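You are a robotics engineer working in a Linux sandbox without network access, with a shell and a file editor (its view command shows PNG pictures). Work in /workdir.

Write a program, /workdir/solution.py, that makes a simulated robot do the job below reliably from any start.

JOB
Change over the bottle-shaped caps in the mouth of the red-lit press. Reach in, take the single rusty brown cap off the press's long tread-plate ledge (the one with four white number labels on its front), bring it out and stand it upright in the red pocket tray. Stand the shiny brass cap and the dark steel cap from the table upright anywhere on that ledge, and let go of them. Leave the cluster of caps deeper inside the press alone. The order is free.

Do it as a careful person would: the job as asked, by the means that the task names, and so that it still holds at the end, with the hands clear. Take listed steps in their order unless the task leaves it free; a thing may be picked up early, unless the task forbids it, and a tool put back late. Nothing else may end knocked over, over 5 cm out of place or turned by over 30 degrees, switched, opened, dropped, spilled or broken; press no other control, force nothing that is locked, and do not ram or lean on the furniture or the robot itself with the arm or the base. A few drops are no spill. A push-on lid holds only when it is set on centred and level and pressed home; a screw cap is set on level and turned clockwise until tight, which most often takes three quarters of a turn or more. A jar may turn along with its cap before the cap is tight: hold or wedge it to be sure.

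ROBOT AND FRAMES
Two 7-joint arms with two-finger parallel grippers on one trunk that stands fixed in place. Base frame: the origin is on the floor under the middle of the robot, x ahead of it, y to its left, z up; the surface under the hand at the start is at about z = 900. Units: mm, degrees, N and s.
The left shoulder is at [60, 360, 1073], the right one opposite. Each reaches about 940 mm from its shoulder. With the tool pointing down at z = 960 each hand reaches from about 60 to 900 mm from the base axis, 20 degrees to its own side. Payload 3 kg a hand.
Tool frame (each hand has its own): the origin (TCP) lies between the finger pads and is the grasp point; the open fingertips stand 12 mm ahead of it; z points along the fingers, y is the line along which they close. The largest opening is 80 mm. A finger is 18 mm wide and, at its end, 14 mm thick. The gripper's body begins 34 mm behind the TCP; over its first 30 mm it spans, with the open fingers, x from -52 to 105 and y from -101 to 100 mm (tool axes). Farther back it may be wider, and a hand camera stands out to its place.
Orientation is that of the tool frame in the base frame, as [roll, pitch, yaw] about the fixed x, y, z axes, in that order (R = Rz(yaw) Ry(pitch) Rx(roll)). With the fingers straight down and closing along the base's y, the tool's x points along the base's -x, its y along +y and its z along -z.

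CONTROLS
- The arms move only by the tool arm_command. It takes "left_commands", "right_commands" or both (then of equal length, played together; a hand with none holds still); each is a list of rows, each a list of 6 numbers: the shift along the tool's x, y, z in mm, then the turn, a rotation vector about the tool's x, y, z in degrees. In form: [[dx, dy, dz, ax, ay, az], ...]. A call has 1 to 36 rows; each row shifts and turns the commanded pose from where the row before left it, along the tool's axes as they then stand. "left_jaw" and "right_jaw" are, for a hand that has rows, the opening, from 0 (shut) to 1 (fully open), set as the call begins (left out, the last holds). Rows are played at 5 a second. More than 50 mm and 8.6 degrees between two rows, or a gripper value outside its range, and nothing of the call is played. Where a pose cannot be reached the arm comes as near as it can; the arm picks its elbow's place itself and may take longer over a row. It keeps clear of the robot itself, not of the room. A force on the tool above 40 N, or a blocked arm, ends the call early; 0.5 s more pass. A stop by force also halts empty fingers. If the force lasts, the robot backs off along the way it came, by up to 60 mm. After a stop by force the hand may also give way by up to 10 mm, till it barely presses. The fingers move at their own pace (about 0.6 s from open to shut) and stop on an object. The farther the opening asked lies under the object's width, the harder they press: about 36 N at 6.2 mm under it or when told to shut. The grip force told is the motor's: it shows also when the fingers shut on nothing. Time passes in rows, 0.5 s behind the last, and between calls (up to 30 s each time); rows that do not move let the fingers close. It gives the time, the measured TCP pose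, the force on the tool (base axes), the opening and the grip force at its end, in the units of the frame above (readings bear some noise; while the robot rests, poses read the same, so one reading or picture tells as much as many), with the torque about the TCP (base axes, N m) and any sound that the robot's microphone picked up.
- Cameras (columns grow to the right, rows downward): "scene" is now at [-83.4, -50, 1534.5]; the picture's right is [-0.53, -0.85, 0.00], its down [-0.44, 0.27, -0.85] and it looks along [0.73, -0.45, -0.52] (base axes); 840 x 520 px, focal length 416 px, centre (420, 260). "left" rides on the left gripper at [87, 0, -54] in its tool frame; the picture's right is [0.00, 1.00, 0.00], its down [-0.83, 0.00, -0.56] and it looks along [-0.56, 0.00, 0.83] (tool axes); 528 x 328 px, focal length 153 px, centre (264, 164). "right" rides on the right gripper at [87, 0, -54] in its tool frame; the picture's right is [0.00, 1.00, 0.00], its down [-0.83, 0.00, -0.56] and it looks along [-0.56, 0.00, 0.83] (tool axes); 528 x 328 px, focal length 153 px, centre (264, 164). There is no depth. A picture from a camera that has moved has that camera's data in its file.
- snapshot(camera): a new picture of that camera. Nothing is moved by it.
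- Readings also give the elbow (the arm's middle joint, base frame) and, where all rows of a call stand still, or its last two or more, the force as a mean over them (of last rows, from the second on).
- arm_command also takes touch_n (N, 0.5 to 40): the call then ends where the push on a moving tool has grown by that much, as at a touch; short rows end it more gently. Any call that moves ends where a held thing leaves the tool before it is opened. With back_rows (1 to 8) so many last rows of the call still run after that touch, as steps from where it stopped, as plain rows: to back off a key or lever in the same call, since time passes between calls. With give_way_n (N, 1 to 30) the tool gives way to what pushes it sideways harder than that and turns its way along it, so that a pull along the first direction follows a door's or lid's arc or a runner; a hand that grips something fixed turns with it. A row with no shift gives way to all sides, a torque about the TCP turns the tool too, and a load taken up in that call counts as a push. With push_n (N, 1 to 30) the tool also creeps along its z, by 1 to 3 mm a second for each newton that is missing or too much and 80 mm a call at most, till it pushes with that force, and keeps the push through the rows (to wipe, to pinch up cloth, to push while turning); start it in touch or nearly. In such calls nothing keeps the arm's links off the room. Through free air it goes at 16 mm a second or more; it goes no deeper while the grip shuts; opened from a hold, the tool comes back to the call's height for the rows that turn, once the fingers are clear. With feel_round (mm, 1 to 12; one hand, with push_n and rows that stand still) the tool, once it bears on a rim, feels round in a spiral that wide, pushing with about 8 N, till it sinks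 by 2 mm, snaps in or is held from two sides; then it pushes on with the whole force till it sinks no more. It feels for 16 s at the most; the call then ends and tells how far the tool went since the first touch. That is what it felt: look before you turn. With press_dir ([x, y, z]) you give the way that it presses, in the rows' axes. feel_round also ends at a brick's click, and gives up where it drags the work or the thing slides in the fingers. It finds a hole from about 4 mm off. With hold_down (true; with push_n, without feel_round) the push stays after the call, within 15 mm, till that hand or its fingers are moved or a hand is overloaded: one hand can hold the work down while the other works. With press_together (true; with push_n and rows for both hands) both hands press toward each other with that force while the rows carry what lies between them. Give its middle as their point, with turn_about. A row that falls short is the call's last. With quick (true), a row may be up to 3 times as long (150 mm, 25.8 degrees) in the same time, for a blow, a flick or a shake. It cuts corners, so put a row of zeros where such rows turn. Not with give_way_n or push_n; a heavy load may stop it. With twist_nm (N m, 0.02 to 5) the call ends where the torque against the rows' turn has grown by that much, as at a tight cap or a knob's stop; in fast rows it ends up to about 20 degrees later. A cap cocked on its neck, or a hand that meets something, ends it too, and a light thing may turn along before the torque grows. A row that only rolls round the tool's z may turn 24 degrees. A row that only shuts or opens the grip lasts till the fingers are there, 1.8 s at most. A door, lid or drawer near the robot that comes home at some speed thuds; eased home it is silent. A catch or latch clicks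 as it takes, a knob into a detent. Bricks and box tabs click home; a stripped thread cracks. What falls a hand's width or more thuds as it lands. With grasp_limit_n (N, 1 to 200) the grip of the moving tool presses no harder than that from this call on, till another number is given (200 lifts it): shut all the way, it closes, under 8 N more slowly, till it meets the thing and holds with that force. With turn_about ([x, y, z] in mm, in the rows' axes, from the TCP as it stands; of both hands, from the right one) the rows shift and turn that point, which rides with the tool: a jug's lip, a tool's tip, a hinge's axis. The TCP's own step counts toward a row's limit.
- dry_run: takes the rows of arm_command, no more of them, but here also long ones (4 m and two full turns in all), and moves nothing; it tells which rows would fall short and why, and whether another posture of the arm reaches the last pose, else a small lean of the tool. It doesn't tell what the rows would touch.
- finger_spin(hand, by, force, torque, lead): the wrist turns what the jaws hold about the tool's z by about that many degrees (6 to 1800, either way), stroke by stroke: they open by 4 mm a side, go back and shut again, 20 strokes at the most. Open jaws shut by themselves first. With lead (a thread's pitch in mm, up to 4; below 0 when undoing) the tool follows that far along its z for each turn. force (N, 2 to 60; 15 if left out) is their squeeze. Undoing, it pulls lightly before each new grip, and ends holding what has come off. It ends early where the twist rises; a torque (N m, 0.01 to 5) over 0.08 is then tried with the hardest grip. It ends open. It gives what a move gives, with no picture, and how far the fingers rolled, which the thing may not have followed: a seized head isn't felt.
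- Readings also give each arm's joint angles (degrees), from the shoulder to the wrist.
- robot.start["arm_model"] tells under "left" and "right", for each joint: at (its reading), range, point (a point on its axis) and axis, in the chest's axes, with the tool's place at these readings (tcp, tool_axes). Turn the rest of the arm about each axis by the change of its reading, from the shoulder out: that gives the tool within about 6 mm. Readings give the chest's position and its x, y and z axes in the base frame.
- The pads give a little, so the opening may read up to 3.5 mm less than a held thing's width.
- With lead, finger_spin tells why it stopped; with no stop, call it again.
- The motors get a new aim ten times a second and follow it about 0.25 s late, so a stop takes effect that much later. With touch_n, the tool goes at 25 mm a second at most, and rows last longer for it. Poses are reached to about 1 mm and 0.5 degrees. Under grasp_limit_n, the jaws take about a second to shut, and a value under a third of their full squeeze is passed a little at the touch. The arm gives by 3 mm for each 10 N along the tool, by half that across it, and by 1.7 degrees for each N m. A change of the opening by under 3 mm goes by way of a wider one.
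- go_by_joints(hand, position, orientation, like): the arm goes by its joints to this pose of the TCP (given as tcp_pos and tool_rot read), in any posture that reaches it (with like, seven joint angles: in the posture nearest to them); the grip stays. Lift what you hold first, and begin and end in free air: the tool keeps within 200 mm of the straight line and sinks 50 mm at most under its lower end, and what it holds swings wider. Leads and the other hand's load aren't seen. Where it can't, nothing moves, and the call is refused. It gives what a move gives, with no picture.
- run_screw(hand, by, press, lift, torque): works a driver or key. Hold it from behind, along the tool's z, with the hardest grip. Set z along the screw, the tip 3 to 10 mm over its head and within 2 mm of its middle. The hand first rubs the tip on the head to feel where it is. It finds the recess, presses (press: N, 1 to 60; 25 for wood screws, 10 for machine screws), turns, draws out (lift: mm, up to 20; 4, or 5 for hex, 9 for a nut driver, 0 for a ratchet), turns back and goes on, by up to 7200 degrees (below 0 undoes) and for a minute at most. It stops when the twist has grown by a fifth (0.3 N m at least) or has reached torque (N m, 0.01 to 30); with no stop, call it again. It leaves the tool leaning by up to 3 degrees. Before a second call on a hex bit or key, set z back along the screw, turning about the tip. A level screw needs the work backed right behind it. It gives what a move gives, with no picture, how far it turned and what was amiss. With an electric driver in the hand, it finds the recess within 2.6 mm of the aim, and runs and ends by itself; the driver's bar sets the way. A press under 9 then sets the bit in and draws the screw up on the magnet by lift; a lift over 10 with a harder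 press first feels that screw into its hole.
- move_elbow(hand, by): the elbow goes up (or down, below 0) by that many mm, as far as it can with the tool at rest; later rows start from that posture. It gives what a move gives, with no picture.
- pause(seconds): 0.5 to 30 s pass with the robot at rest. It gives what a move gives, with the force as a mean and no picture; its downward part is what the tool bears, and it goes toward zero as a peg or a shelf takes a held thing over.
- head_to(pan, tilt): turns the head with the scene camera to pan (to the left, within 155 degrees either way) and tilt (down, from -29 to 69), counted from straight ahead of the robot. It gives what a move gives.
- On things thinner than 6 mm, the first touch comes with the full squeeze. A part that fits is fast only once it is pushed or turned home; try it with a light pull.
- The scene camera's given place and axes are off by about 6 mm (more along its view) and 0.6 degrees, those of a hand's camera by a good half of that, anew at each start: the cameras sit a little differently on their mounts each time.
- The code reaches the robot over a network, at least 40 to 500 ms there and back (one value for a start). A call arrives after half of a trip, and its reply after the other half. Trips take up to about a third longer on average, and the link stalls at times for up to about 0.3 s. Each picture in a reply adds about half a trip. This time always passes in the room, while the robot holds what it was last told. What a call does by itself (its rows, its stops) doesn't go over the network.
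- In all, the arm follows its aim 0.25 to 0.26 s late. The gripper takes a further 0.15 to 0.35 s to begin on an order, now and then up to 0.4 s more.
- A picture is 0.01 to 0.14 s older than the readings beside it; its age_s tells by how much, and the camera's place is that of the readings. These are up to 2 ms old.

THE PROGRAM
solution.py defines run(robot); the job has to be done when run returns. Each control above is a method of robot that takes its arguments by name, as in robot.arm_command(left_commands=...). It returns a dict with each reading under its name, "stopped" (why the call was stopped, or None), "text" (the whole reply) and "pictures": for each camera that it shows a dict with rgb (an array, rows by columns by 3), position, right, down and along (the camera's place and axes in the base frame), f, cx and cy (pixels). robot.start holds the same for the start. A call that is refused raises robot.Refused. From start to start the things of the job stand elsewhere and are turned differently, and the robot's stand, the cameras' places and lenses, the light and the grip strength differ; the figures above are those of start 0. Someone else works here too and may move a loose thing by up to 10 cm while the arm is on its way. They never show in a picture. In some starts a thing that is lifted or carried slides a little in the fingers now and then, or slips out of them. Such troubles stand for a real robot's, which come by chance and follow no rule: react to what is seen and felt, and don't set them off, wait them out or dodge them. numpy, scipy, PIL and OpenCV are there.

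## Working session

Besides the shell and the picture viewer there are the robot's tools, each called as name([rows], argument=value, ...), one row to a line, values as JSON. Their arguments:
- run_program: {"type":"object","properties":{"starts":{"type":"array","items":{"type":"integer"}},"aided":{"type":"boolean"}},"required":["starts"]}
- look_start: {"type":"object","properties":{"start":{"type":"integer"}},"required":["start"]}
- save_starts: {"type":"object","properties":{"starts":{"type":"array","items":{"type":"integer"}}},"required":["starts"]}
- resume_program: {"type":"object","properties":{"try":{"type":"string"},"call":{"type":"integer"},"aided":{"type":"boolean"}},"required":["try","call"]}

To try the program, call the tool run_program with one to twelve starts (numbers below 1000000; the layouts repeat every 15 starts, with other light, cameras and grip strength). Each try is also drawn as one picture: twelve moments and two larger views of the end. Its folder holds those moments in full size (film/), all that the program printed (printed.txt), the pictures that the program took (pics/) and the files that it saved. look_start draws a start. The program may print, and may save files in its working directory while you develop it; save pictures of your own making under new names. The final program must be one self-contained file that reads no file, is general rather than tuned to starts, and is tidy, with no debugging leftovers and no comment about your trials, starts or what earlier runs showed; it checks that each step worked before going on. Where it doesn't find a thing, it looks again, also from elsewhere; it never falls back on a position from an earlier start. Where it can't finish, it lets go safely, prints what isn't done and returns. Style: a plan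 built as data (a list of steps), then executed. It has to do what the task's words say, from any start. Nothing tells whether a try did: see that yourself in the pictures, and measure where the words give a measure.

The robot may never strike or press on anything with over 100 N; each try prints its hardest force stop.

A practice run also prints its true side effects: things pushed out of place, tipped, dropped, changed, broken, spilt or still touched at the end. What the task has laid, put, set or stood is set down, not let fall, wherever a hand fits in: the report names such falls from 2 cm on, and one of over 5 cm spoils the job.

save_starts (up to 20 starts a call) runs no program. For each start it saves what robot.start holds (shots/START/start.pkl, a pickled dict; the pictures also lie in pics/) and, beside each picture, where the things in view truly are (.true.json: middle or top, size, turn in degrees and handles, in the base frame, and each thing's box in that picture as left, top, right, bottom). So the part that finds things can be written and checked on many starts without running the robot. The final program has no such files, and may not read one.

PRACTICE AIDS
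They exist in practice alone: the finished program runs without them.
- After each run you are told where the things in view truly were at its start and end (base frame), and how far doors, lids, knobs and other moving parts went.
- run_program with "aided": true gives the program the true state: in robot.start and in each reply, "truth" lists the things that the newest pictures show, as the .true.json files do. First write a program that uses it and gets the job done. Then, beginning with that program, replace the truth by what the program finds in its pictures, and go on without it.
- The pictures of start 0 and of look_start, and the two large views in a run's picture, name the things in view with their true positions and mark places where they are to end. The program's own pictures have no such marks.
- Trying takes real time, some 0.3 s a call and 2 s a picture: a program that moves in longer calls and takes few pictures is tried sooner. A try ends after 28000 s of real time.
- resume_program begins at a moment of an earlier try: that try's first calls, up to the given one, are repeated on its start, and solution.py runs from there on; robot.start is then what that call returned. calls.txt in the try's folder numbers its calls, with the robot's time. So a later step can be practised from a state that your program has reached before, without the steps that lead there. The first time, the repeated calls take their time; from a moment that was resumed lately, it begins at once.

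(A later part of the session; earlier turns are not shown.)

run_program(starts=[36,4,14,110,111,112,113,114,115,116,117,118], aided=true)

```text
start 36: the program ran to its end; ended at 252 s after 134 calls; force stops 0; side effects: none; picture: runs/013_start36/film.png
truly, at the start (base frame, mm): rusty cap middle [905.0, 313.0, 1205.0], turned -112.0 degrees; pocket tray middle [316.0, 320.0, 915.0], turned -90.0 degrees; brass master cap middle [298.0, 488.0, 939.0], turned 33.0 degrees; tread plate ledge top [905.0, 650.0, 1166.0], turned -90.0 degrees; stock steel cap middle [339.0, 584.0, 939.0], turned -177.0 degrees; gauge plunger middle [295.0, -90.0, 1152.0], slid to -0.0 (shut 0.0, open 32.0); right start button middle [535.0, 395.0, 962.0], slid to -0.0 (shut 0.0, open 4.0)
truly, at the end (base frame, mm): rusty cap middle [348.0, 258.0, 945.0], turned 53.0 degrees; pocket tray middle [316.0, 320.0, 915.0], turned -90.0 degrees; brass master cap middle [884.0, 525.0, 1205.0], turned 138.0 degrees; tread plate ledge top [905.0, 650.0, 1166.0], turned -90.0 degrees; stock steel cap middle [883.0, 375.0, 1205.0], turned 39.0 degrees; right start button middle [535.0, 395.0, 962.0], slid to -0.0 (shut 0.0, open 4.0); scouring sponge middle [496.0, 540.0, 916.0]; pocket tray middle [514.0, 190.0, 915.0], turned -93.0 degrees
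truly, parts that move: gauge plunger slides from 0 (shut) to 32 (open) mm: -0 at the start, -0 to -0 on the way, -0 at the end; right start button slides from 0 (shut) to 4 (open) mm: -0 at the start, -0 to -0 on the way, -0 at the end; parts scale tare button slides from 0 (shut) to 2 (open) mm: -0 at the start, -0 to -0 on the way, -0 at the end; right pin carriage slides from 0 (shut) to 485 (open) mm: 215 at the start, 215 to 215 on the way, 215 at the end; right press ram slides from 0 (shut) to 92 (open) mm: 0.1 at the start, 0.1 to 0.1 on the way, 0.1 at the end; left start button slides from 0 (shut) to 4 (open) mm: -0 at the start, -0 to -0 on the way, -0 at the end; inner right press ram slides from 0 (shut) to 92 (open) mm: 0.1 at the start, 0.1 to 0.1 on the way, 0.1 at the end
stand the brass cap on the ledge: the cap slid down to its neck, and was set back
All three caps stand in their places.
cpu 27 clock 251.8

start 4: the program ran to its end; ended at 224 s after 128 calls; force stops 0; side effects: none; picture: runs/013_start4/film.png
truly, at the start (base frame, mm): rusty cap middle [895.0, -418.0, 1205.0], turned -116.0 degrees; pocket tray middle [287.0, -430.0, 915.0], turned -90.0 degrees; brass master cap middle [283.0, -273.0, 939.0], turned -45.0 degrees; tread plate ledge top [855.0, -100.0, 1166.0], turned -90.0 degrees; stock steel cap middle [320.0, -11.0, 939.0], turned -152.0 degrees; left start button middle [485.0, 155.0, 962.0], slid to -0.0 (shut 0.0, open 4.0)
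truly, at the end (base frame, mm): rusty cap middle [318.0, -494.0, 945.0], turned 57.0 degrees; pocket tray middle [287.0, -430.0, 915.0], turned -90.0 degrees; brass master cap middle [834.0, -474.0, 1205.0], turned 55.0 degrees; tread plate ledge top [855.0, -100.0, 1166.0], turned -90.0 degrees; stock steel cap middle [834.0, -326.0, 1205.0], turned -108.0 degrees; right start button middle [485.0, -355.0, 962.0], slid to -0.0 (shut 0.0, open 4.0); scouring sponge middle [467.0, -210.0, 916.0]; pocket tray middle [485.0, -560.0, 915.0], turned -93.0 degrees
truly, parts that move: left start button slides from 0 (shut) to 4 (open) mm: -0 at the start, -0 to -0 on the way, -0 at the end; right start button slides from 0 (shut) to 4 (open) mm: -0 at the start, -0 to -0 on the way, -0 at the end; gauge plunger slides from 0 (shut) to 32 (open) mm: -0 at the start, -0 to -0 on the way, -0 at the end; parts scale tare button slides from 0 (shut) to 2 (open) mm: -0 at the start, -0 to -0 on the way, -0 at the end; right pin carriage slides from 0 (shut) to 485 (open) mm: 215 at the start, 215 to 215 on the way, 215 at the end; right press ram slides from 0 (shut) to 92 (open) mm: 0.1 at the start, 0.1 to 0.1 on the way, 0.1 at the end; inner right press ram slides from 0 (shut) to 92 (open) mm: 0.1 at the start, 0.1 to 0.1 on the way, 0.1 at the end
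stand the steel cap on the ledge: the cap slid down to its neck, and was set back
All three caps stand in their places.
cpu 27 clock 224.2

start 14: the program ran to its end; ended at 221 s after 140 calls; force stops 0; side effects: none; picture: runs/013_start14/film.png
truly, at the start (base frame, mm): rusty cap middle [875.0, -361.0, 1205.0], turned 91.0 degrees; pocket tray middle [369.0, -380.0, 915.0], turned -90.0 degrees; brass master cap middle [368.0, -216.0, 939.0], turned -4.0 degrees; tread plate ledge top [855.0, -50.0, 1166.0], turned -90.0 degrees; stock steel cap middle [385.0, -87.0, 939.0], turned 51.0 degrees; left start button middle [485.0, 205.0, 962.0], slid to -0.0 (shut 0.0, open 4.0)
truly, at the end (base frame, mm): rusty cap middle [305.0, -429.0, 945.0], turned -86.0 degrees; pocket tray middle [274.0, -365.0, 915.0], turned -90.0 degrees; brass master cap middle [832.0, -200.0, 1205.0], turned 100.0 degrees; tread plate ledge top [855.0, -50.0, 1166.0], turned -90.0 degrees; stock steel cap middle [833.0, -351.0, 1205.0], turned -114.0 degrees; right start button middle [485.0, -305.0, 962.0], slid to -0.0 (shut 0.0, open 4.0); pocket tray middle [567.0, -510.0, 915.0], turned -93.0 degrees; scouring sponge middle [549.0, -160.0, 916.0]
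truly, parts that move: left start button slides from 0 (shut) to 4 (open) mm: -0 at the start, -0 to -0 on the way, -0 at the end; gauge plunger slides from 0 (shut) to 32 (open) mm: -0 at the start, -0 to -0 on the way, -0 at the end; right start button slides from 0 (shut) to 4 (open) mm: -0 at the start, -0 to -0 on the way, -0 at the end; parts scale tare button slides from 0 (shut) to 2 (open) mm: -0 at the start, -0 to -0 on the way, -0 at the end; right pin carriage slides from 0 (shut) to 485 (open) mm: 215 at the start, 215 to 215 on the way, 215 at the end; right press ram slides from 0 (shut) to 92 (open) mm: 0.1 at the start, 0.1 to 0.1 on the way, 0.1 at the end; inner right press ram slides from 0 (shut) to 92 (open) mm: 0.1 at the start, 0.1 to 0.1 on the way, 0.1 at the end
stand the brass cap on the ledge: the cap slid down to its neck, and was set back
All three caps stand in their places.
cpu 29 clock 221.3

start 110: the program ran to its end; ended at 202 s after 107 calls; force stops 0; side effects: none; picture: runs/013_start110/film.png
truly, at the start (base frame, mm): rusty cap middle [829.0, -411.0, 1205.0], turned 97.0 degrees; pocket tray middle [363.0, -430.0, 915.0], turned -90.0 degrees; brass master cap middle [365.0, -223.0, 939.0], turned 78.0 degrees; tread plate ledge top [855.0, -100.0, 1166.0], turned -90.0 degrees; stock steel cap middle [388.0, -112.0, 939.0], turned 34.0 degrees; left start button middle [485.0, 155.0, 962.0], slid to -0.0 (shut 0.0, open 4.0); right start button middle [485.0, -355.0, 962.0], slid to -0.0 (shut 0.0, open 4.0)
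truly, at the end (base frame, mm): rusty cap middle [395.0, -494.0, 945.0], turned -113.0 degrees; pocket tray middle [363.0, -430.0, 915.0], turned -90.0 degrees; brass master cap middle [835.0, -200.0, 1205.0], turned -132.0 degrees; tread plate ledge top [855.0, -100.0, 1166.0], turned -90.0 degrees; stock steel cap middle [835.0, -349.0, 1205.0], turned -145.0 degrees; right start button middle [485.0, -355.0, 962.0], slid to -0.0 (shut 0.0, open 4.0); scouring sponge middle [543.0, -210.0, 916.0]; pocket tray middle [561.0, -560.0, 915.0], turned -93.0 degrees
truly, parts that move: left start button slides from 0 (shut) to 4 (open) mm: -0 at the start, -0 to -0 on the way, -0 at the end; right start button slides from 0 (shut) to 4 (open) mm: -0 at the start, -0 to -0 on the way, -0 at the end; gauge plunger slides from 0 (shut) to 32 (open) mm: -0 at the start, -0 to -0 on the way, -0 at the end; parts scale tare button slides from 0 (shut) to 2 (open) mm: -0 at the start, -0 to -0 on the way, -0 at the end; right pin carriage slides from 0 (shut) to 485 (open) mm: 215 at the start, 215 to 215 on the way, 215 at the end; inner right press ram slides from 0 (shut) to 92 (open) mm: 0.1 at the start, 0.1 to 0.1 on the way, 0.1 at the end
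All three caps stand in their places.
cpu 21 clock 202.0

start 111: the program ran to its end; ended at 281 s after 160 calls; force stops 0; side effects: none; picture: runs/013_start111/film.png
truly, at the start (base frame, mm): rusty cap middle [905.0, 313.0, 1205.0], turned -112.0 degrees; pocket tray middle [316.0, 320.0, 915.0], turned -90.0 degrees; brass master cap middle [298.0, 488.0, 939.0], turned 33.0 degrees; tread plate ledge top [905.0, 650.0, 1166.0], turned -90.0 degrees; stock steel cap middle [339.0, 584.0, 939.0], turned -177.0 degrees; gauge plunger middle [295.0, -90.0, 1152.0], slid to -0.0 (shut 0.0, open 32.0); right start button middle [535.0, 395.0, 962.0], slid to -0.0 (shut 0.0, open 4.0)
truly, at the end (base frame, mm): rusty cap middle [346.0, 258.0, 945.0], turned 71.0 degrees; pocket tray middle [316.0, 320.0, 915.0], turned -90.0 degrees; brass master cap middle [883.0, 501.0, 1205.0], turned 154.0 degrees; tread plate ledge top [905.0, 650.0, 1166.0], turned -90.0 degrees; stock steel cap middle [884.0, 351.0, 1205.0], turned 38.0 degrees; right start button middle [535.0, 395.0, 962.0], slid to -0.0 (shut 0.0, open 4.0); scouring sponge middle [496.0, 540.0, 916.0]; pocket tray middle [514.0, 190.0, 915.0], turned -93.0 degrees
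truly, parts that move: gauge plunger slides from 0 (shut) to 32 (open) mm: -0 at the start, -0 to -0 on the way, -0 at the end; right start button slides from 0 (shut) to 4 (open) mm: -0 at the start, -0 to -0 on the way, -0 at the end; parts scale tare button slides from 0 (shut) to 2 (open) mm: -0 at the start, -0 to -0 on the way, -0 at the end; right pin carriage slides from 0 (shut) to 485 (open) mm: 215 at the start, 215 to 215 on the way, 215 at the end; right press ram slides from 0 (shut) to 92 (open) mm: 0.1 at the start, 0.1 to 0.1 on the way, 0.1 at the end; left start button slides from 0 (shut) to 4 (open) mm: -0 at the start, -0 to -0 on the way, -0 at the end; inner right press ram slides from 0 (shut) to 92 (open) mm: 0.1 at the start, 0.1 to 0.1 on the way, 0.1 at the end
stand the rusty cap in the tray: the cap slid down to its neck, and was set back
stand the steel cap on the ledge: the fingers are empty
All three caps stand in their places.
cpu 32 clock 280.5

start 112: the program ran to its end; ended at 536 s after 312 calls; force stops 0; side effects: none; picture: runs/013_start112/film.png
truly, at the start (base frame, mm): rusty cap middle [872.0, -483.0, 1205.0], turned -59.0 degrees; pocket tray middle [289.0, -480.0, 915.0], turned -90.0 degrees; brass master cap middle [290.0, -297.0, 939.0], turned 167.0 degrees; tread plate ledge top [855.0, -150.0, 1166.0], turned -90.0 degrees; stock steel cap middle [321.0, 18.0, 939.0], turned 143.0 degrees; left start button middle [485.0, 105.0, 962.0], slid to -0.0 (shut 0.0, open 4.0)
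truly, at the end (base frame, mm): rusty cap middle [321.0, -544.0, 945.0], turned 164.0 degrees; pocket tray middle [289.0, -480.0, 915.0], turned -90.0 degrees; brass master cap middle [833.0, -201.0, 1205.0], turned -63.0 degrees; tread plate ledge top [855.0, -150.0, 1166.0], turned -90.0 degrees; stock steel cap middle [833.0, -349.0, 1205.0], turned 163.0 degrees; right start button middle [485.0, -405.0, 962.0], slid to -0.0 (shut 0.0, open 4.0); scouring sponge middle [469.0, -260.0, 916.0]; pocket tray middle [487.0, -610.0, 915.0], turned -93.0 degrees
truly, parts that move: left start button slides from 0 (shut) to 4 (open) mm: -0 at the start, -0 to -0 on the way, -0 at the end; right start button slides from 0 (shut) to 4 (open) mm: -0 at the start, -0 to -0 on the way, -0 at the end; gauge plunger slides from 0 (shut) to 32 (open) mm: -0 at the start, -0 to -0 on the way, -0 at the end; parts scale tare button slides from 0 (shut) to 2 (open) mm: -0 at the start, -0 to -0 on the way, -0 at the end; right pin carriage slides from 0 (shut) to 485 (open) mm: 215 at the start, 215 to 215 on the way, 215 at the end; right press ram slides from 0 (shut) to 92 (open) mm: 0.1 at the start, 0.1 to 0.1 on the way, 0.1 at the end; left pin carriage slides from 0 (shut) to 485 (open) mm: 0 at the start, 0 to 0 on the way, 0 at the end; inner right press ram slides from 0 (shut) to 92 (open) mm: 0.1 at the start, 0.1 to 0.1 on the way, 0.1 at the end
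stand the rusty cap in the tray: the fingers are empty
stand the steel cap on the ledge: the cap slid down to its neck, and was set back
stand the steel cap on the ledge: the fingers are empty
stand the steel cap on the ledge: the fingers are empty
stand the steel cap on the ledge: the cap did not come to rest where it should
stand the steel cap on the ledge: the cap did not come to rest where it should
stand the steel cap on the ledge: the cap did not come to rest where it should
stand the steel cap on the ledge: the fingers are empty
All three caps stand in their places.
cpu 72 clock 535.9

start 113: the program ran to its end; ended at 230 s after 126 calls; force stops 0; side effects: none; picture: runs/013_start113/film.png
truly, at the start (base frame, mm): rusty cap middle [917.0, -368.0, 1205.0], turned -128.0 degrees; pocket tray middle [296.0, -380.0, 915.0], turned -90.0 degrees; brass master cap middle [292.0, -161.0, 939.0], turned -10.0 degrees; tread plate ledge top [905.0, -50.0, 1166.0], turned -90.0 degrees; stock steel cap middle [329.0, 158.0, 939.0], turned -79.0 degrees
truly, at the end (base frame, mm): rusty cap middle [327.0, -443.0, 945.0], turned 51.0 degrees; pocket tray middle [296.0, -380.0, 915.0], turned -90.0 degrees; brass master cap middle [882.0, -198.0, 1205.0], turned 131.0 degrees; tread plate ledge top [905.0, -50.0, 1166.0], turned -90.0 degrees; stock steel cap middle [885.0, -351.0, 1205.0], turned -69.0 degrees; right start button middle [535.0, -305.0, 962.0], slid to -0.0 (shut 0.0, open 4.0); pocket tray middle [494.0, -510.0, 915.0], turned -93.0 degrees; scouring sponge middle [476.0, -160.0, 916.0]
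truly, parts that move: gauge plunger slides from 0 (shut) to 32 (open) mm: -0 at the start, -0 to -0 on the way, -0 at the end; right start button slides from 0 (shut) to 4 (open) mm: -0 at the start, -0 to -0 on the way, -0 at the end; right pin carriage slides from 0 (shut) to 485 (open) mm: 215 at the start, 215 to 215 on the way, 215 at the end; parts scale tare button slides from 0 (shut) to 2 (open) mm: -0 at the start, -0 to -0 on the way, -0 at the end; left start button slides from 0 (shut) to 4 (open) mm: -0 at the start, -0 to -0 on the way, -0 at the end; inner right press ram slides from 0 (shut) to 92 (open) mm: 0.1 at the start, 0.1 to 0.1 on the way, 0.1 at the end
stand the rusty cap in the tray: the arm finds no way there
All three caps stand in their places.
cpu 28 clock 230.3

start 114: the program ran to its end; ended at 185 s after 111 calls; force stops 0; side effects: none; picture: runs/013_start114/film.png
truly, at the start (base frame, mm): rusty cap middle [868.0, -413.0, 1205.0], turned 14.0 degrees; pocket tray middle [338.0, -424.0, 915.0], turned 65.0 degrees; brass master cap middle [342.0, -233.0, 939.0], turned -124.0 degrees; tread plate ledge top [855.0, -100.0, 1166.0], turned -90.0 degrees; stock steel cap middle [360.0, -116.0, 939.0], turned -139.0 degrees; left start button middle [485.0, 155.0, 962.0], slid to -0.0 (shut 0.0, open 4.0)
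truly, at the end (base frame, mm): rusty cap middle [340.0, -495.0, 945.0], turned 163.0 degrees; pocket tray middle [338.0, -424.0, 915.0], turned 65.0 degrees; brass master cap middle [833.0, -200.0, 1205.0], turned 26.0 degrees; tread plate ledge top [855.0, -100.0, 1166.0], turned -90.0 degrees; stock steel cap middle [832.0, -350.0, 1205.0], turned 40.0 degrees; right start button middle [485.0, -355.0, 962.0], slid to -0.0 (shut 0.0, open 4.0); scouring sponge middle [531.0, -210.0, 916.0]; pocket tray middle [549.0, -560.0, 915.0], turned -93.0 degrees
truly, parts that move: left start button slides from 0 (shut) to 4 (open) mm: -0 at the start, -0 to -0 on the way, -0 at the end; right start button slides from 0 (shut) to 4 (open) mm: -0 at the start, -0 to -0 on the way, -0 at the end; parts scale tare button slides from 0 (shut) to 2 (open) mm: -0 at the start, -0 to -0 on the way, -0 at the end; right pin carriage slides from 0 (shut) to 485 (open) mm: 215 at the start, 215 to 215 on the way, 215 at the end; right press ram slides from 0 (shut) to 92 (open) mm: 0.1 at the start, 0.1 to 0.1 on the way, 0.1 at the end; inner right press ram slides from 0 (shut) to 92 (open) mm: 0.1 at the start, 0.1 to 0.1 on the way, 0.1 at the end
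All three caps stand in their places.
cpu 22 clock 184.9

start 115: the program ran to its end; ended at 185 s after 115 calls; force stops 0; side effects: none; picture: runs/013_start115/film.png
truly, at the start (base frame, mm): rusty cap middle [835.0, -330.0, 1205.0], turned -90.0 degrees; pocket tray middle [279.0, -330.0, 915.0], turned -90.0 degrees; brass master cap middle [267.0, -120.0, 939.0], turned -131.0 degrees; tread plate ledge top [855.0, 0.0, 1166.0], turned -90.0 degrees; stock steel cap middle [311.0, 36.0, 939.0], turned 28.0 degrees; right start button middle [485.0, -255.0, 962.0], slid to -0.0 (shut 0.0, open 4.0); left start button middle [485.0, 255.0, 962.0], slid to -0.0 (shut 0.0, open 4.0)
truly, at the end (base frame, mm): rusty cap middle [297.0, -327.0, 945.0], turned 105.0 degrees; pocket tray middle [330.0, -262.0, 915.0], turned -91.0 degrees; brass master cap middle [832.0, -198.0, 1205.0], turned -50.0 degrees; tread plate ledge top [855.0, 0.0, 1166.0], turned -90.0 degrees; stock steel cap middle [831.0, -351.0, 1205.0], turned -112.0 degrees; right start button middle [485.0, -255.0, 962.0], slid to -0.0 (shut 0.0, open 4.0); pocket tray middle [477.0, -460.0, 915.0], turned -93.0 degrees; scouring sponge middle [459.0, -110.0, 916.0]
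truly, parts that move: right start button slides from 0 (shut) to 4 (open) mm: -0 at the start, -0 to -0 on the way, -0 at the end; left start button slides from 0 (shut) to 4 (open) mm: -0 at the start, -0 to -0 on the way, -0 at the end; gauge plunger slides from 0 (shut) to 32 (open) mm: -0 at the start, -0 to -0 on the way, -0 at the end; parts scale tare button slides from 0 (shut) to 2 (open) mm: -0 at the start, -0 to -0 on the way, -0 at the end; right pin carriage slides from 0 (shut) to 485 (open) mm: 215 at the start, 215 to 215 on the way, 215 at the end
All three caps stand in their places.
cpu 22 clock 184.6

start 116: the program ran to its end; ended at 640 s after 362 calls; force stops 0; side effects: none; picture: runs/013_start116/film.png
truly, at the start (base frame, mm): rusty cap middle [912.0, -269.0, 1205.0], turned 47.0 degrees; pocket tray middle [282.0, -280.0, 915.0], turned -90.0 degrees; brass master cap middle [278.0, -72.0, 939.0], turned -82.0 degrees; tread plate ledge top [905.0, 50.0, 1166.0], turned -90.0 degrees; stock steel cap middle [302.0, 102.0, 939.0], turned 37.0 degrees
truly, at the end (base frame, mm): rusty cap middle [314.0, -342.0, 945.0], turned -125.0 degrees; pocket tray middle [282.0, -280.0, 915.0], turned -90.0 degrees; brass master cap middle [884.0, -199.0, 1205.0], turned 7.0 degrees; tread plate ledge top [905.0, 50.0, 1166.0], turned -90.0 degrees; stock steel cap middle [884.0, -350.0, 1205.0], turned -127.0 degrees; right start button middle [535.0, -205.0, 962.0], slid to -0.0 (shut 0.0, open 4.0); pocket tray middle [480.0, -410.0, 915.0], turned -93.0 degrees; gauge plunger middle [295.0, -690.0, 1152.0], slid to -0.0 (shut 0.0, open 32.0); scouring sponge middle [445.0, -64.0, 916.0]
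truly, parts that move: gauge plunger slides from 0 (shut) to 32 (open) mm: -0 at the start, -0 to -0 on the way, -0 at the end; right start button slides from 0 (shut) to 4 (open) mm: -0 at the start, -0 to -0 on the way, -0 at the end; right pin carriage slides from 0 (shut) to 485 (open) mm: 215 at the start, 215 to 215 on the way, 215 at the end; right press ram slides from 0 (shut) to 92 (open) mm: 0.1 at the start, 0.1 to 0.1 on the way, 0.1 at the end; left start button slides from 0 (shut) to 4 (open) mm: -0 at the start, -0 to -0 on the way, -0 at the end; parts scale tare button slides from 0 (shut) to 2 (open) mm: -0 at the start, -0 to -0 on the way, -0 at the end
stand the steel cap on the ledge: the fingers are empty
stand the steel cap on the ledge: the cap slid in the fingers
stand the steel cap on the ledge: the fingers are empty
stand the steel cap on the ledge: the fingers are empty
stand the brass cap on the ledge: the fingers are empty
stand the brass cap on the ledge: the fingers did not close on the cap's body
stand the brass cap on the ledge: the fingers are empty
stand the brass cap on the ledge: the fingers are empty
All three caps stand in their places.
cpu 83 clock 639.9

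start 117: the program ran to its end; ended at 194 s after 110 calls; force stops 0; side effects: none; picture: runs/013_start117/film.png
truly, at the start (base frame, mm): rusty cap middle [879.0, -421.0, 1205.0], turned -102.0 degrees; pocket tray middle [377.0, -430.0, 915.0], turned -90.0 degrees; brass master cap middle [347.0, -255.0, 939.0], turned -112.0 degrees; tread plate ledge top [855.0, -100.0, 1166.0], turned -90.0 degrees; stock steel cap middle [406.0, -75.0, 939.0], turned 64.0 degrees
truly, at the end (base frame, mm): rusty cap middle [409.0, -494.0, 945.0], turned 63.0 degrees; pocket tray middle [377.0, -430.0, 915.0], turned -90.0 degrees; brass master cap middle [834.0, -198.0, 1205.0], turned 8.0 degrees; tread plate ledge top [855.0, -100.0, 1166.0], turned -90.0 degrees; stock steel cap middle [835.0, -348.0, 1205.0], turned -107.0 degrees; right start button middle [485.0, -355.0, 962.0], slid to -0.0 (shut 0.0, open 4.0); scouring sponge middle [557.0, -210.0, 916.0]; pocket tray middle [575.0, -560.0, 915.0], turned -93.0 degrees
truly, parts that move: right start button slides from 0 (shut) to 4 (open) mm: -0 at the start, -0 to -0 on the way, -0 at the end; gauge plunger slides from 0 (shut) to 32 (open) mm: -0 at the start, -0 to -0 on the way, -0 at the end; parts scale tare button slides from 0 (shut) to 2 (open) mm: -0 at the start, -0 to -0 on the way, -0 at the end; right pin carriage slides from 0 (shut) to 485 (open) mm: 215 at the start, 215 to 215 on the way, 215 at the end; right press ram slides from 0 (shut) to 92 (open) mm: 0.1 at the start, 0.1 to 0.1 on the way, 0.1 at the end; left start button slides from 0 (shut) to 4 (open) mm: -0 at the start, -0 to -0 on the way, -0 at the end; inner right press ram slides from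 0 (shut) to 92 (open) mm: 0.1 at the start, 0.1 to 0.1 on the way, 0.1 at the end
All three caps stand in their places.
cpu 22 clock 194.0

start 118: the program ran to its end; ended at 246 s after 132 calls; force stops 0; side effects: none; picture: runs/013_start118/film.png
truly, at the start (base frame, mm): rusty cap middle [867.0, -273.0, 1205.0], turned -105.0 degrees; pocket tray middle [325.0, -280.0, 915.0], turned -90.0 degrees; brass master cap middle [289.0, -107.0, 939.0], turned 159.0 degrees; tread plate ledge top [905.0, 50.0, 1166.0], turned -90.0 degrees; stock steel cap middle [335.0, 203.0, 939.0], turned -154.0 degrees; right start button middle [535.0, -205.0, 962.0], slid to -0.0 (shut 0.0, open 4.0)
truly, at the end (base frame, mm): rusty cap middle [374.0, -350.0, 945.0], turned 89.0 degrees; pocket tray middle [342.0, -350.0, 915.0], turned -89.0 degrees; brass master cap middle [882.0, -200.0, 1205.0], turned -60.0 degrees; tread plate ledge top [905.0, 50.0, 1166.0], turned -90.0 degrees; stock steel cap middle [883.0, -351.0, 1205.0], turned 176.0 degrees; right start button middle [535.0, -205.0, 962.0], slid to -0.0 (shut 0.0, open 4.0); pocket tray middle [523.0, -410.0, 915.0], turned -93.0 degrees; gauge plunger middle [295.0, -690.0, 1152.0], slid to -0.0 (shut 0.0, open 32.0); scouring sponge middle [505.0, -60.0, 916.0]
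truly, parts that move: right start button slides from 0 (shut) to 4 (open) mm: -0 at the start, -0 to -0 on the way, -0 at the end; gauge plunger slides from 0 (shut) to 32 (open) mm: -0 at the start, -0 to -0 on the way, -0 at the end; parts scale tare button slides from 0 (shut) to 2 (open) mm: -0 at the start, -0 to -0 on the way, -0 at the end; right pin carriage slides from 0 (shut) to 485 (open) mm: 215 at the start, 215 to 215 on the way, 215 at the end; left start button slides from 0 (shut) to 4 (open) mm: -0 at the start, -0 to -0 on the way, -0 at the end; right press ram slides from 0 (shut) to 92 (open) mm: 0.1 at the start, 0.1 to 0.1 on the way, 0.1 at the end
All three caps stand in their places.
cpu 26 clock 245.7
```

```bash
cd /workdir/dev; cat lg.py | head -40; cat drops.py | head -40; cat rp.py; cat pics.py; python drops.py 013_start112 013_start116 013_start111
```

```text
import sys,pickle,numpy as np
d=sys.argv[1]; a=int(sys.argv[2]); b=int(sys.argv[3]); want=sys.argv[4] if len(sys.argv)>4 else ''
start,calls=pickle.load(open('/workdir/runs/'+d+'/calls.pkl','rb'))
for n,(name,kw,o,st) in enumerate(calls,1):
    if not a<=n<=b or name=='pause': continue
    st=[x.strip('_') for x in st if x not in('play','run','_run','carry_out','<genexpr>','<module>','swing','_go','_look','move_cap','_look_from','_put','_put_on_level')][:3]
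    if o=='refused': print(n,'REFUSED',st); continue
    side=kw.get('hand') or kw.get('camera') or ('left' if 'left_commands' in kw else 'right')
    if name=='snapshot':
        T=[(t['name'][:5],[int(x) for x in t['centre']],t.get('tilt'),t.get('yaw')) for t in o.get('truth',[]) if t['name'] in('rusty cap','brass master cap','stock steel cap') and want in t['name'] and not (t['centre'][0]>1000 and t['centre'][2]<1100)]
        print(n,'SNAP','<'.join(st),*T if want else '')
    else: print(n,name[:3],'<'.join(st),[int(x) for x in o.get(side+'_tcp_pos',[])],o.get(side+'_grip_width',''),(o.get('stopped') or '')[:20])
exec(open('/workdir/dev/rp.py').read())
def axes_of(t):
    if t['tilt']<3: return UP
    s=np.sin(np.radians(t['tilt'])); return s*heading(t['yaw']+90)+np.cos(np.radians(t['tilt']))*UP
for d in sys.argv[1:]:
    start,calls=loadcalls(d); T={}; print(d); cur=None; ld=trueledge(start['truth']); last=start; lost=None
    for n,(name,kw,o,st) in enumerate(calls,1):
        if o=='refused': continue
        if 'right_tcp_pos' in o: last=o
        for t in o.get('truth',[]):
            if t['name'] in NAMES.values() and not (t['centre'][0]>1000 and t['centre'][2]<1100):
                T[t['name']]=t
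                if lost==t['name']: print('       landed at ledge+',(t['centre']-ld.origin).round()[:2],'z',t['centre'][2],'tilt',t['tilt'],'yaw',t['yaw']); lost=None
                if cur and cur[2]==t['name']:
                    s=cur[0]; tool=Pose(np.array(last[s+'_tcp_pos']),Rotation.from_euler('xyz',last[s+'_tool_rot'],degrees=True).as_matrix())
                    m=tool.into(t['centre'])
                    if np.linalg.norm(m-cur[3])>3.5: print(f'[slid@{n}',(m-cur[3]).round(),'tilt',t['tilt'],end='] '); cur[3]=m
        for s in('left','right'):
            if kw.get(s+'_jaw')==0.0 and not cur:
                tool=Pose(np.array(o[s+'_tcp_pos']),Rotation.from_euler('xyz',o[s+'_tool_rot'],degrees=True).as_matrix())
                t=min(T.values(),key=lambda t:np.linalg.norm(tool.origin-t['centre']))
                cur=[s,o['clock'],t['name'],tool.into(t['centre'])]
                print(' ',n,t['name'][:5],'tilt',t['tilt'],'mid',cur[3].round(),'tooltilt',round(np.degrees(np.arccos(-tool.axes[2,2]))),'w',o[s+'_grip_width'],end=' -> ')
        if cur and cur[0]+'_grip_width' in o:
            if o[cur[0]+'_grip_width']<8: print('LOST %.1fs'%(o['clock']-cur[1]),name[:3],'at ledge+',(o[cur[0]+'_tcp_pos']-ld.origin).round()); lost=cur[2]; cur=None
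            elif kw.get(cur[0]+'_jaw')==1.0: print('released %.0fs'%(o['clock']-cur[1]),'z',round(o[cur[0]+'_tcp_pos'][2])); cur=None
exec(open('/workdir/dev/off.py').read())
class Stop(BaseException): pass
class Fake:
    class Refused(Exception): pass
    def __init__(s,start,calls,upto): s.start,s.calls,s.upto,s.n=start,calls,upto,0
    def __getattr__(s,name):
        def call(**kw):
            if s.n>=s.upto or s.n>=len(s.calls): raise Stop()
            c=s.calls[s.n]; s.n+=1
            if c[0]!=name: print('DIVERGED at',s.n,name,c[0]); raise Stop()
            if c[2]=='refused': raise s.Refused()
            return c[2]
        return call
def loadcalls(d): return pickle.load(open('/workdir/runs/'+d+'/calls.pkl','rb'))
def replay(d,upto,own=False):
    """replays first upto calls; returns job, frames at the stop"""
    start,calls=loadcalls(d)
    r=Fake(start,calls,upto)
    fn=run
    if own:
        g={'__name__':'sol'}; import types; m=types.ModuleType('sol'); sys.modules['sol']=m
        exec(compile(open('/workdir/runs/'+d+'/solution.py').read(),'sol','exec'),m.__dict__); fn=m._run
    try: fn(r)
    except Stop as e:
        tb=e.__traceback__; fr={}
        while tb: fr[tb.tb_frame.f_code.co_name]=tb.tb_frame.f_locals; tb=tb.tb_next
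        return [v for k,v in fr.items() if 'job' in v][0]['job'],fr
def snaps(d):
    """(call number, stack, entry for mkview/toolpose/truecaps)"""
    start,calls=loadcalls(d); last=start; out=[]
    for n,(name,kw,o,st) in enumerate(calls,1):
        if o=='refused': continue
        if 'right_tcp_pos' in o: last=o
        if name=='snapshot': out.append((n,st,dict(pictures=o['pictures'],readings=last,truth=o.get('truth',[]))))
    return out
exec(open('/workdir/dev/rp.py').read())
ims=[]; S=None
for a in sys.argv[1:]:
    if '_' in a: S={n:e for n,_,e in snaps(a)}; continue
    n=min(k for k in S if k>=int(a))
    im=np.array(list(S[n]['pictures'].values())[0]['rgb'])[...,:3].copy(); cv2.putText(im,str(n),(3,14),0,0.5,(0,255,255),1); ims.append(im)
mont(ims,2 if len(ims)<=4 else 3,'/tmp/a.png',1 if len(ims)<=4 else 0.85)
013_start112
  28 rusty tilt 0 mid [-6. -0.  3.] tooltilt 45 w 35.2 -> [slid@30 [-41.  -2. 115.] tilt 0] LOST 3.7s arm at ledge+ [ -52. -308.  156.]
       landed at ledge+ [  -4. -323.] z 1205.0 tilt 0 yaw -61.0
  50 rusty tilt 0 mid [-5. -0.  3.] tooltilt 45 w 36.0 -> released 27s z 951
  84 stock tilt 0 mid [-5. -0.  4.] tooltilt 45 w 36.3 -> [slid@85 [-25.   0.  24.] tilt 1] released 6s z 980
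  106 stock tilt 0 mid [-5. -0.  4.] tooltilt 45 w 36.0 -> [slid@108 [-31. -42. 156.] tilt 90] LOST 3.6s arm at ledge+ [-604.  180. -110.]
       landed at ledge+ [-511.  207.] z 918.0 tilt 90 yaw 131.0
  130 stock tilt 90 mid [9. 0. 6.] tooltilt 0 w 36.4 -> [slid@135 [-5. -0.  1.] tilt 90] released 19s z 925
  158 stock tilt 90 mid [ 1.  1. 10.] tooltilt 48 w 36.6 -> [slid@163 [-30. -47. 378.] tilt 90] LOST 8.8s go_ at ledge+ [-194.  -30.  131.]
       landed at ledge+ [-198.   72.] z 918.0 tilt 90 yaw 65.0
  185 stock tilt 90 mid [13.  0. 25.] tooltilt 48 w 36.9 -> [slid@212 [43. 31. 21.] tilt 90] LOST 48.4s arm at ledge+ [ -27. -198.   90.]
       landed at ledge+ [ -27. -165.] z 1184.0 tilt 90 yaw 43.0
  233 stock tilt 90 mid [10. -0. 14.] tooltilt 30 w 36.4 -> released 22s z 926
  263 stock tilt 90 mid [-7.  0. 11.] tooltilt 28 w 36.5 -> released 22s z 1216
  287 brass tilt 0 mid [-4. -1.  4.] tooltilt 45 w 36.4 -> released 22s z 1211
013_start116
  28 rusty tilt 0 mid [-5. -0.  3.] tooltilt 45 w 36.6 -> released 28s z 951
  56 stock tilt 0 mid [-3.  0.  4.] tooltilt 45 w 36.6 -> [slid@58 [-72. -60. 117.] tilt 90] LOST 3.6s arm at ledge+ [-557.   -4. -109.]
       landed at ledge+ [-624.  -18.] z 918.0 tilt 90 yaw -42.0
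  79 stock tilt 90 mid [-7.  0.  5.] tooltilt 12 w 36.7 -> [slid@84 [-5. -1.  2.] tilt 0] [slid@92 [-2.  1. -3.] tilt 0] released 24s z 954
  103 stock tilt 0 mid [-4.  0.  4.] tooltilt 45 w 36.0 -> [slid@110 [-436.  147.  125.] tilt 90] LOST 14.6s go_ at ledge+ [ -91. -400.  155.]
       landed at ledge+ [-310. -546.] z 918.0 tilt 90 yaw 118.0
  138 stock tilt 90 mid [-7. -0.  7.] tooltilt 0 w 36.5 -> [slid@144 [-46.  45. 140.] tilt 90] LOST 10.9s go_ at ledge+ [-271.  -83. -101.]
       landed at ledge+ [-324. -128.] z 918.0 tilt 90 yaw 12.0
  162 stock tilt 90 mid [-4. -0.  9.] tooltilt 28 w 36.7 -> released 26s z 1213
  186 brass tilt 0 mid [-5. -0.  3.] tooltilt 45 w 37.0 -> [slid@192 [-82. -85. 350.] tilt 90] LOST 10.4s go_ at ledge+ [-155. -166.   99.]
       landed at ledge+ [ -25. -119.] z 918.0 tilt 90 yaw -103.0
  212 brass tilt 90 mid [10. -0. 14.] tooltilt 36 w 36.8 -> released 19s z 924
  239 brass tilt 90 mid [ 23. -88.   1.] tooltilt 12 w 0.2 -> LOST 0.0s arm at ledge+ [-268.  -41. -242.]
       landed at ledge+ [-246.   47.] z 918.0 tilt 90 yaw 153.0
  256 brass tilt 90 mid [-16.   0.   5.] tooltilt 0 w 36.5 -> [slid@261 [122. -11. 131.] tilt 76] LOST 9.4s go_ at ledge+ [-292.  -81. -103.]
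       landed at ledge+ [-399.  -92.] z 927.0 tilt 76 yaw 94.0
  280 brass tilt 76 mid [19.  0. -2.] tooltilt 0 w 36.8 -> [slid@291 [-4.  0.  9.] tilt 90] released 23s z 925
  308 brass tilt 90 mid [-9.  0.  8.] tooltilt 12 w 36.9 -> [slid@317 [-28.  21. 180.] tilt 90] LOST 15.4s arm at ledge+ [-284.  -76. -173.]
       landed at ledge+ [-213. -239.] z 918.0 tilt 90 yaw -166.0
  336 brass tilt 90 mid [-1. -0. 10.] tooltilt 52 w 36.8 -> released 21s z 1213
013_start111
  27 rusty tilt 0 mid [-5.  0.  4.] tooltilt 45 w 35.5 -> [slid@28 [-22.  -0.  26.] tilt 0] released 6s z 1246
  49 rusty tilt 0 mid [-5. -0.  4.] tooltilt 45 w 35.2 -> released 39s z 951
  82 stock tilt 0 mid [-4.  0.  5.] tooltilt 45 w 36.9 -> [slid@87 [145. -84. 322.] tilt 90] LOST 9.7s go_ at ledge+ [-251. -156.   48.]
       landed at ledge+ [-313.   49.] z 918.0 tilt 90 yaw 36.0
  111 stock tilt 90 mid [ 3.  0. 10.] tooltilt 48 w 36.7 -> released 22s z 1215
  134 brass tilt 0 mid [-3. -1.  5.] tooltilt 45 w 35.4 -> released 25s z 1211
```

```bash
cd /workdir/dev; python lg.py 013_start112 165 214 steel; python pics.py 013_start112 168 171 176 181 187 193 >/dev/null
```

```text
165 go_ search<locate [709, -233, 1306] 79.5 
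166 go_ search<locate [730, -300, 1321] 79.5 
168 SNAP search<locate ('stock', [657, -78, 918], 90, 65.0)
169 go_ search<locate [729, -19, 1321] 79.5 
171 SNAP search<locate ('stock', [657, -78, 918], 90, 65.0)
172 go_ inspect<search<locate [584, -77, 1040] 79.5 
174 SNAP inspect<search<locate ('stock', [657, -78, 918], 90, 65.0)
175 go_ inspect<search<locate [515, -71, 976] 79.5 
177 SNAP inspect<search<locate ('stock', [657, -78, 918], 90, 65.0)
178 go_ pick [561, -42, 1082] 79.5 
179 go_ pick [565, -34, 1000] 79.5 
181 SNAP pick ('stock', [657, -78, 918], 90, 65.0)
182 arm set_jaw<close_on_lying<pick [565, -34, 1001] 53.5 
183 arm glide<close_on_lying<pick [603, -52, 956] 53.5 
184 arm creep<close_on_lying<pick [632, -65, 924] 53.5 
185 arm set_jaw<grip<close_on_lying [632, -65, 924] 36.9 
186 arm glide<pick [632, -65, 966] 36.9 
187 arm glide<pick [565, -34, 1030] 36.9 
189 SNAP check_hold<pick ('stock', [590, -46, 1024], 90, 64.0)
190 go_ hover<put_on_ledge [742, -236, 1325] 36.9 
191 go_ hover<put_on_ledge [764, -325, 1328] 36.3 
193 SNAP check_hold<hover<put_on_ledge ('stock', [771, -328, 1300], 179, -67.0)
194 arm glide<hover<put_on_ledge [827, -348, 1256] 36.3 
195 arm creep<touch_down<put_on_ledge [828, -348, 1232] 36.3 stopped in row 14 (r
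196 arm glide<put_on_ledge [828, -348, 1256] 36.3 
197 go_ hover<put_on_ledge [764, -325, 1328] 36.3 
199 SNAP check_hold<hover<put_on_ledge ('stock', [772, -328, 1300], 179, -67.0)
200 arm glide<hover<put_on_ledge [827, -347, 1255] 36.3 
201 arm creep<touch_down<put_on_ledge [827, -348, 1232] 36.3 stopped in row 14 (r
202 arm glide<put_on_ledge [828, -347, 1255] 36.3 
203 go_ hover<put_on_ledge [764, -325, 1328] 35.7 
205 SNAP check_hold<hover<put_on_ledge ('stock', [773, -328, 1300], 178, -60.0)
206 arm glide<hover<put_on_ledge [827, -347, 1256] 35.7 
207 arm creep<touch_down<put_on_ledge [828, -347, 1233] 35.7 stopped in row 14 (r
208 arm glide<put_on_ledge [827, -348, 1256] 35.7 
209 go_ hover<put_on_ledge [764, -326, 1328] 35.7 
211 SNAP check_hold<hover<put_on_ledge ('stock', [772, -328, 1300], 178, -60.0)
212 arm glide<hover<put_on_ledge [828, -347, 1256] 0.0 stopped in row 7 (ri
213 arm glide<recover [763, -324, 1328] 0.0 
214 arm set_jaw<recover [763, -325, 1328] 79.9 
```

View /tmp/a.png

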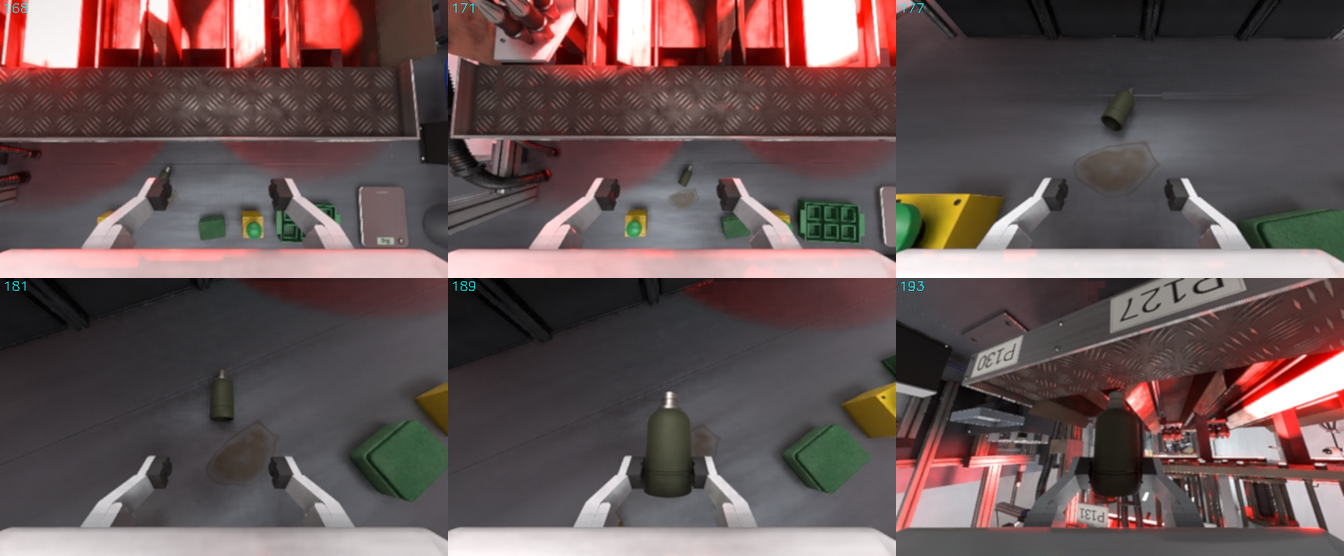

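```bash
cd /workdir/dev; cat mkset.py ds.py t18.py t19.py off.py; python mkset.py | tail -3
```

```text
"""cache: per run lens+ledge, and every snapshot's entry with its stack"""
exec(open('/workdir/dev/rp.py').read())
import io,contextlib
C=pickle.load(open('lens.pkl','rb')) if os.path.exists('lens.pkl') else {}
for d in sorted(os.listdir('/workdir/runs')):
    if d<'008' or d in C or not os.path.exists(f'/workdir/runs/{d}/calls.pkl'): continue
    try:
        start,calls=loadcalls(d)
        if 'truth' not in start: continue
        n=[i for i,c in enumerate(calls) if 'move_cap' in c[3]][0]
        with contextlib.redirect_stdout(io.StringIO()): job,_=replay(d,n,own=True)
        C[d]=(getattr(job,"lens",None) or job.hand.lens,job.cell.ledge.origin,job.cell.ledge.axes); print(d,end=' ')
    except Exception as e: print(d,'fail',repr(e)[:60])
pickle.dump(C,open('lens.pkl','wb'))
exec(open('/workdir/dev/rp.py').read())
LENS=pickle.load(open('/workdir/dev/lens.pkl','rb'))
def view_of(d,e):
    lens,o,a=LENS[d]; v=mkview(e,**lens); v.mark_press(Pose(o,a)); return v
def true_cap(t):
    s=np.sin(np.radians(t['tilt'])); ax=UP if t['tilt']<3 else s*heading(t['yaw']-90)+np.cos(np.radians(t['tilt']))*UP
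    return Cap(np.array(t['centre'])-39*ax,ax)
exec(open('/workdir/dev/ds.py').read())
pairs=[]
for d in LENS:
    S=snaps(d)
    for (n,st,e),(m,st2,e2) in zip(S,S[1:]):
        if '_inspect' in st and '_inspect' in st2 and not (pairs and pairs[-1][0]==d and pairs[-1][2]==n):
            pairs.append((d,n,m,e,e2))
out=[]
for d,n,m,e,e2 in pairs:
    if d=='009_start4' and n>140: continue
    v=view_of(d,e); T=truecaps(e)
    k=min(T,key=lambda k:np.linalg.norm(v.project(np.array(T[k]['centre']))-[264,130])) if T else None
    if k and np.linalg.norm(v.project(np.array(T[k]['centre']))-[264,130])<45 and k in truecaps(e2): out.append((d,n,m,k,e,e2))
    else: print('no cap',d,n,m)
pickle.dump(out,open('/tmp/pairs.pkl','wb')); print(len(out))
exec(open('/workdir/dev/ds.py').read())
P=pickle.load(open('/tmp/pairs.pkl','rb'))
ims=[]; bad=0
for i,(d,n,m,k,e,e2) in enumerate(P):
    t=truecaps(e2)[k]; tc=true_cap(t); V=[view_of(d,e),view_of(d,e2)]
    lens,o,a=LENS[d]; cell=Cell(Pose(np.array([300.,-400,900]),np.eye(3)),Pose(o,a))
    near=cell.best_cap(V[0],k,0.5,tc.middle)
    if near is None: print(i,d,n,k,'NOT FOUND',t['centre'],t['tilt']); continue
    t0=time.time(); cap,ag=cap_from_views(V,k,near); dt=time.time()-t0; cap=settled(cap) if cap.upright else cap
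    ang=np.degrees(np.arccos(min(1,abs(cap.axis@tc.axis)))); 
    inc=abs(np.degrees(np.arcsin(abs(cap.axis[2])))-abs(90-t['tilt']))
    err=np.linalg.norm(cap.middle-tc.middle)
    flag=err>3.5 or inc>5 or (ang>6 and t['tilt']>85) or ag<0.75
    if flag: print(i,d,n,k,'tilt',t['tilt'],'err',(cap.middle-tc.middle).round(),'ang',round(ang),'inc',round(inc),'agree',round(ag,2),'at',cell.ledge.into(tc.middle).round())
    v=V[0]; x,y=v.project(tc.middle).astype(int); im=np.uint8(np.clip(v.rgb*1.5,0,255)).copy()
    cr=cv2.resize(im[y-32:y+32,x-32:x+32],(128,128)); p=(v.project(cap.top)-[x-32,y-32])*2
    cv2.circle(cr,tuple(int(q) for q in p),3,(0,255,255),-1); cv2.putText(cr,str(i),(2,12),0,0.4,(255,255,255),1); ims.append(cr)
mont(ims,12,'/tmp/a.png',1)
print(dt)
import sys,pickle,glob,numpy as np,time,os
sys.path.insert(0,'/workdir/dev')
from mont import mont
from PIL import Image
for f in sorted(glob.glob('/workdir/dev/src/*.py')): exec(compile(open(f).read(),f,'exec'))
np.set_printoptions(suppress=True,linewidth=200,precision=2)
NAMES={'rusty':'rusty cap','brass':'brass master cap','steel':'stock steel cap'}
def loadrun(d): return pickle.load(open(d+'/log.pkl','rb'))
def side(e): return list(e['pictures'])[0]
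def mkview(e,mount=np.zeros(6),grey=np.full(3,110.)):
    c=side(e); return View(e['pictures'][c],None if c=='scene' else e['readings'][c+'_grip_width'],mount if c!='scene' else np.zeros(6),grey)
def toolpose(e):
    c=side(e); return Pose(np.array(e['readings'][c+'_tcp_pos']),Rotation.from_euler('xyz',e['readings'][c+'_tool_rot'],degrees=True).as_matrix())
def truetray(truth,near=None):
    T=[Pose.level(*t['centre'][:2],900,(t['yaw']+180)%180-90) for t in truth if t['name']=='pocket tray']
    if not T: return None
    return T[0] if near is None else min(T,key=lambda t:np.linalg.norm(t.origin-near.origin))
def trueledge(truth):
    return [Pose.level(*t['top'],t['yaw']+90) for t in truth if t['name']=='tread plate ledge'][0]
PROFILE=np.array([(0,18.2),(12,18.2),(25,18.2),(38,18.2),(50,18.2),(54,17),(58,14.5),(61,11),(63,9),(64,7),(78,7)],float)
def truecaps(e):
    out={}
    for t in e['truth']:
        for k,n in NAMES.items():
            if t['name']==n and not (t['centre'][0]>1000 and t['centre'][2]<1100): out[k]=t
    return out
def silh(v,cap,grow=0,hmax=99,hmin=-1):
    m=np.zeros(v.rgb.shape[:2],np.uint8)
    a=unit(np.cross(cap.axis,[0.3,0.9,0.1])); b=np.cross(cap.axis,a); t=np.linspace(0,2*np.pi,32)[:,None]
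    R=[v.project(cap.foot+cap.axis*h+(r+grow)*(a*np.cos(t)+b*np.sin(t))) for h,r in PROFILE if hmin<=h<=hmax]
    for p,q in zip(R,R[1:]):
        P=np.vstack([p,q])
        if P.min()>-3000: cv2.fillConvexPoly(m,cv2.convexHull(np.round(P*16).astype(np.int32)),1,shift=4)
    return m>0
MOUNTS=pickle.load(open('/workdir/dev/mounts.pkl','rb')); WHITES=pickle.load(open('/workdir/dev/whites.pkl','rb'))
013_start110 013_start111 013_start112 013_start113 013_start114 013_start115 013_start116 013_start117 013_start118 013_start14 013_start36 013_start4 
```

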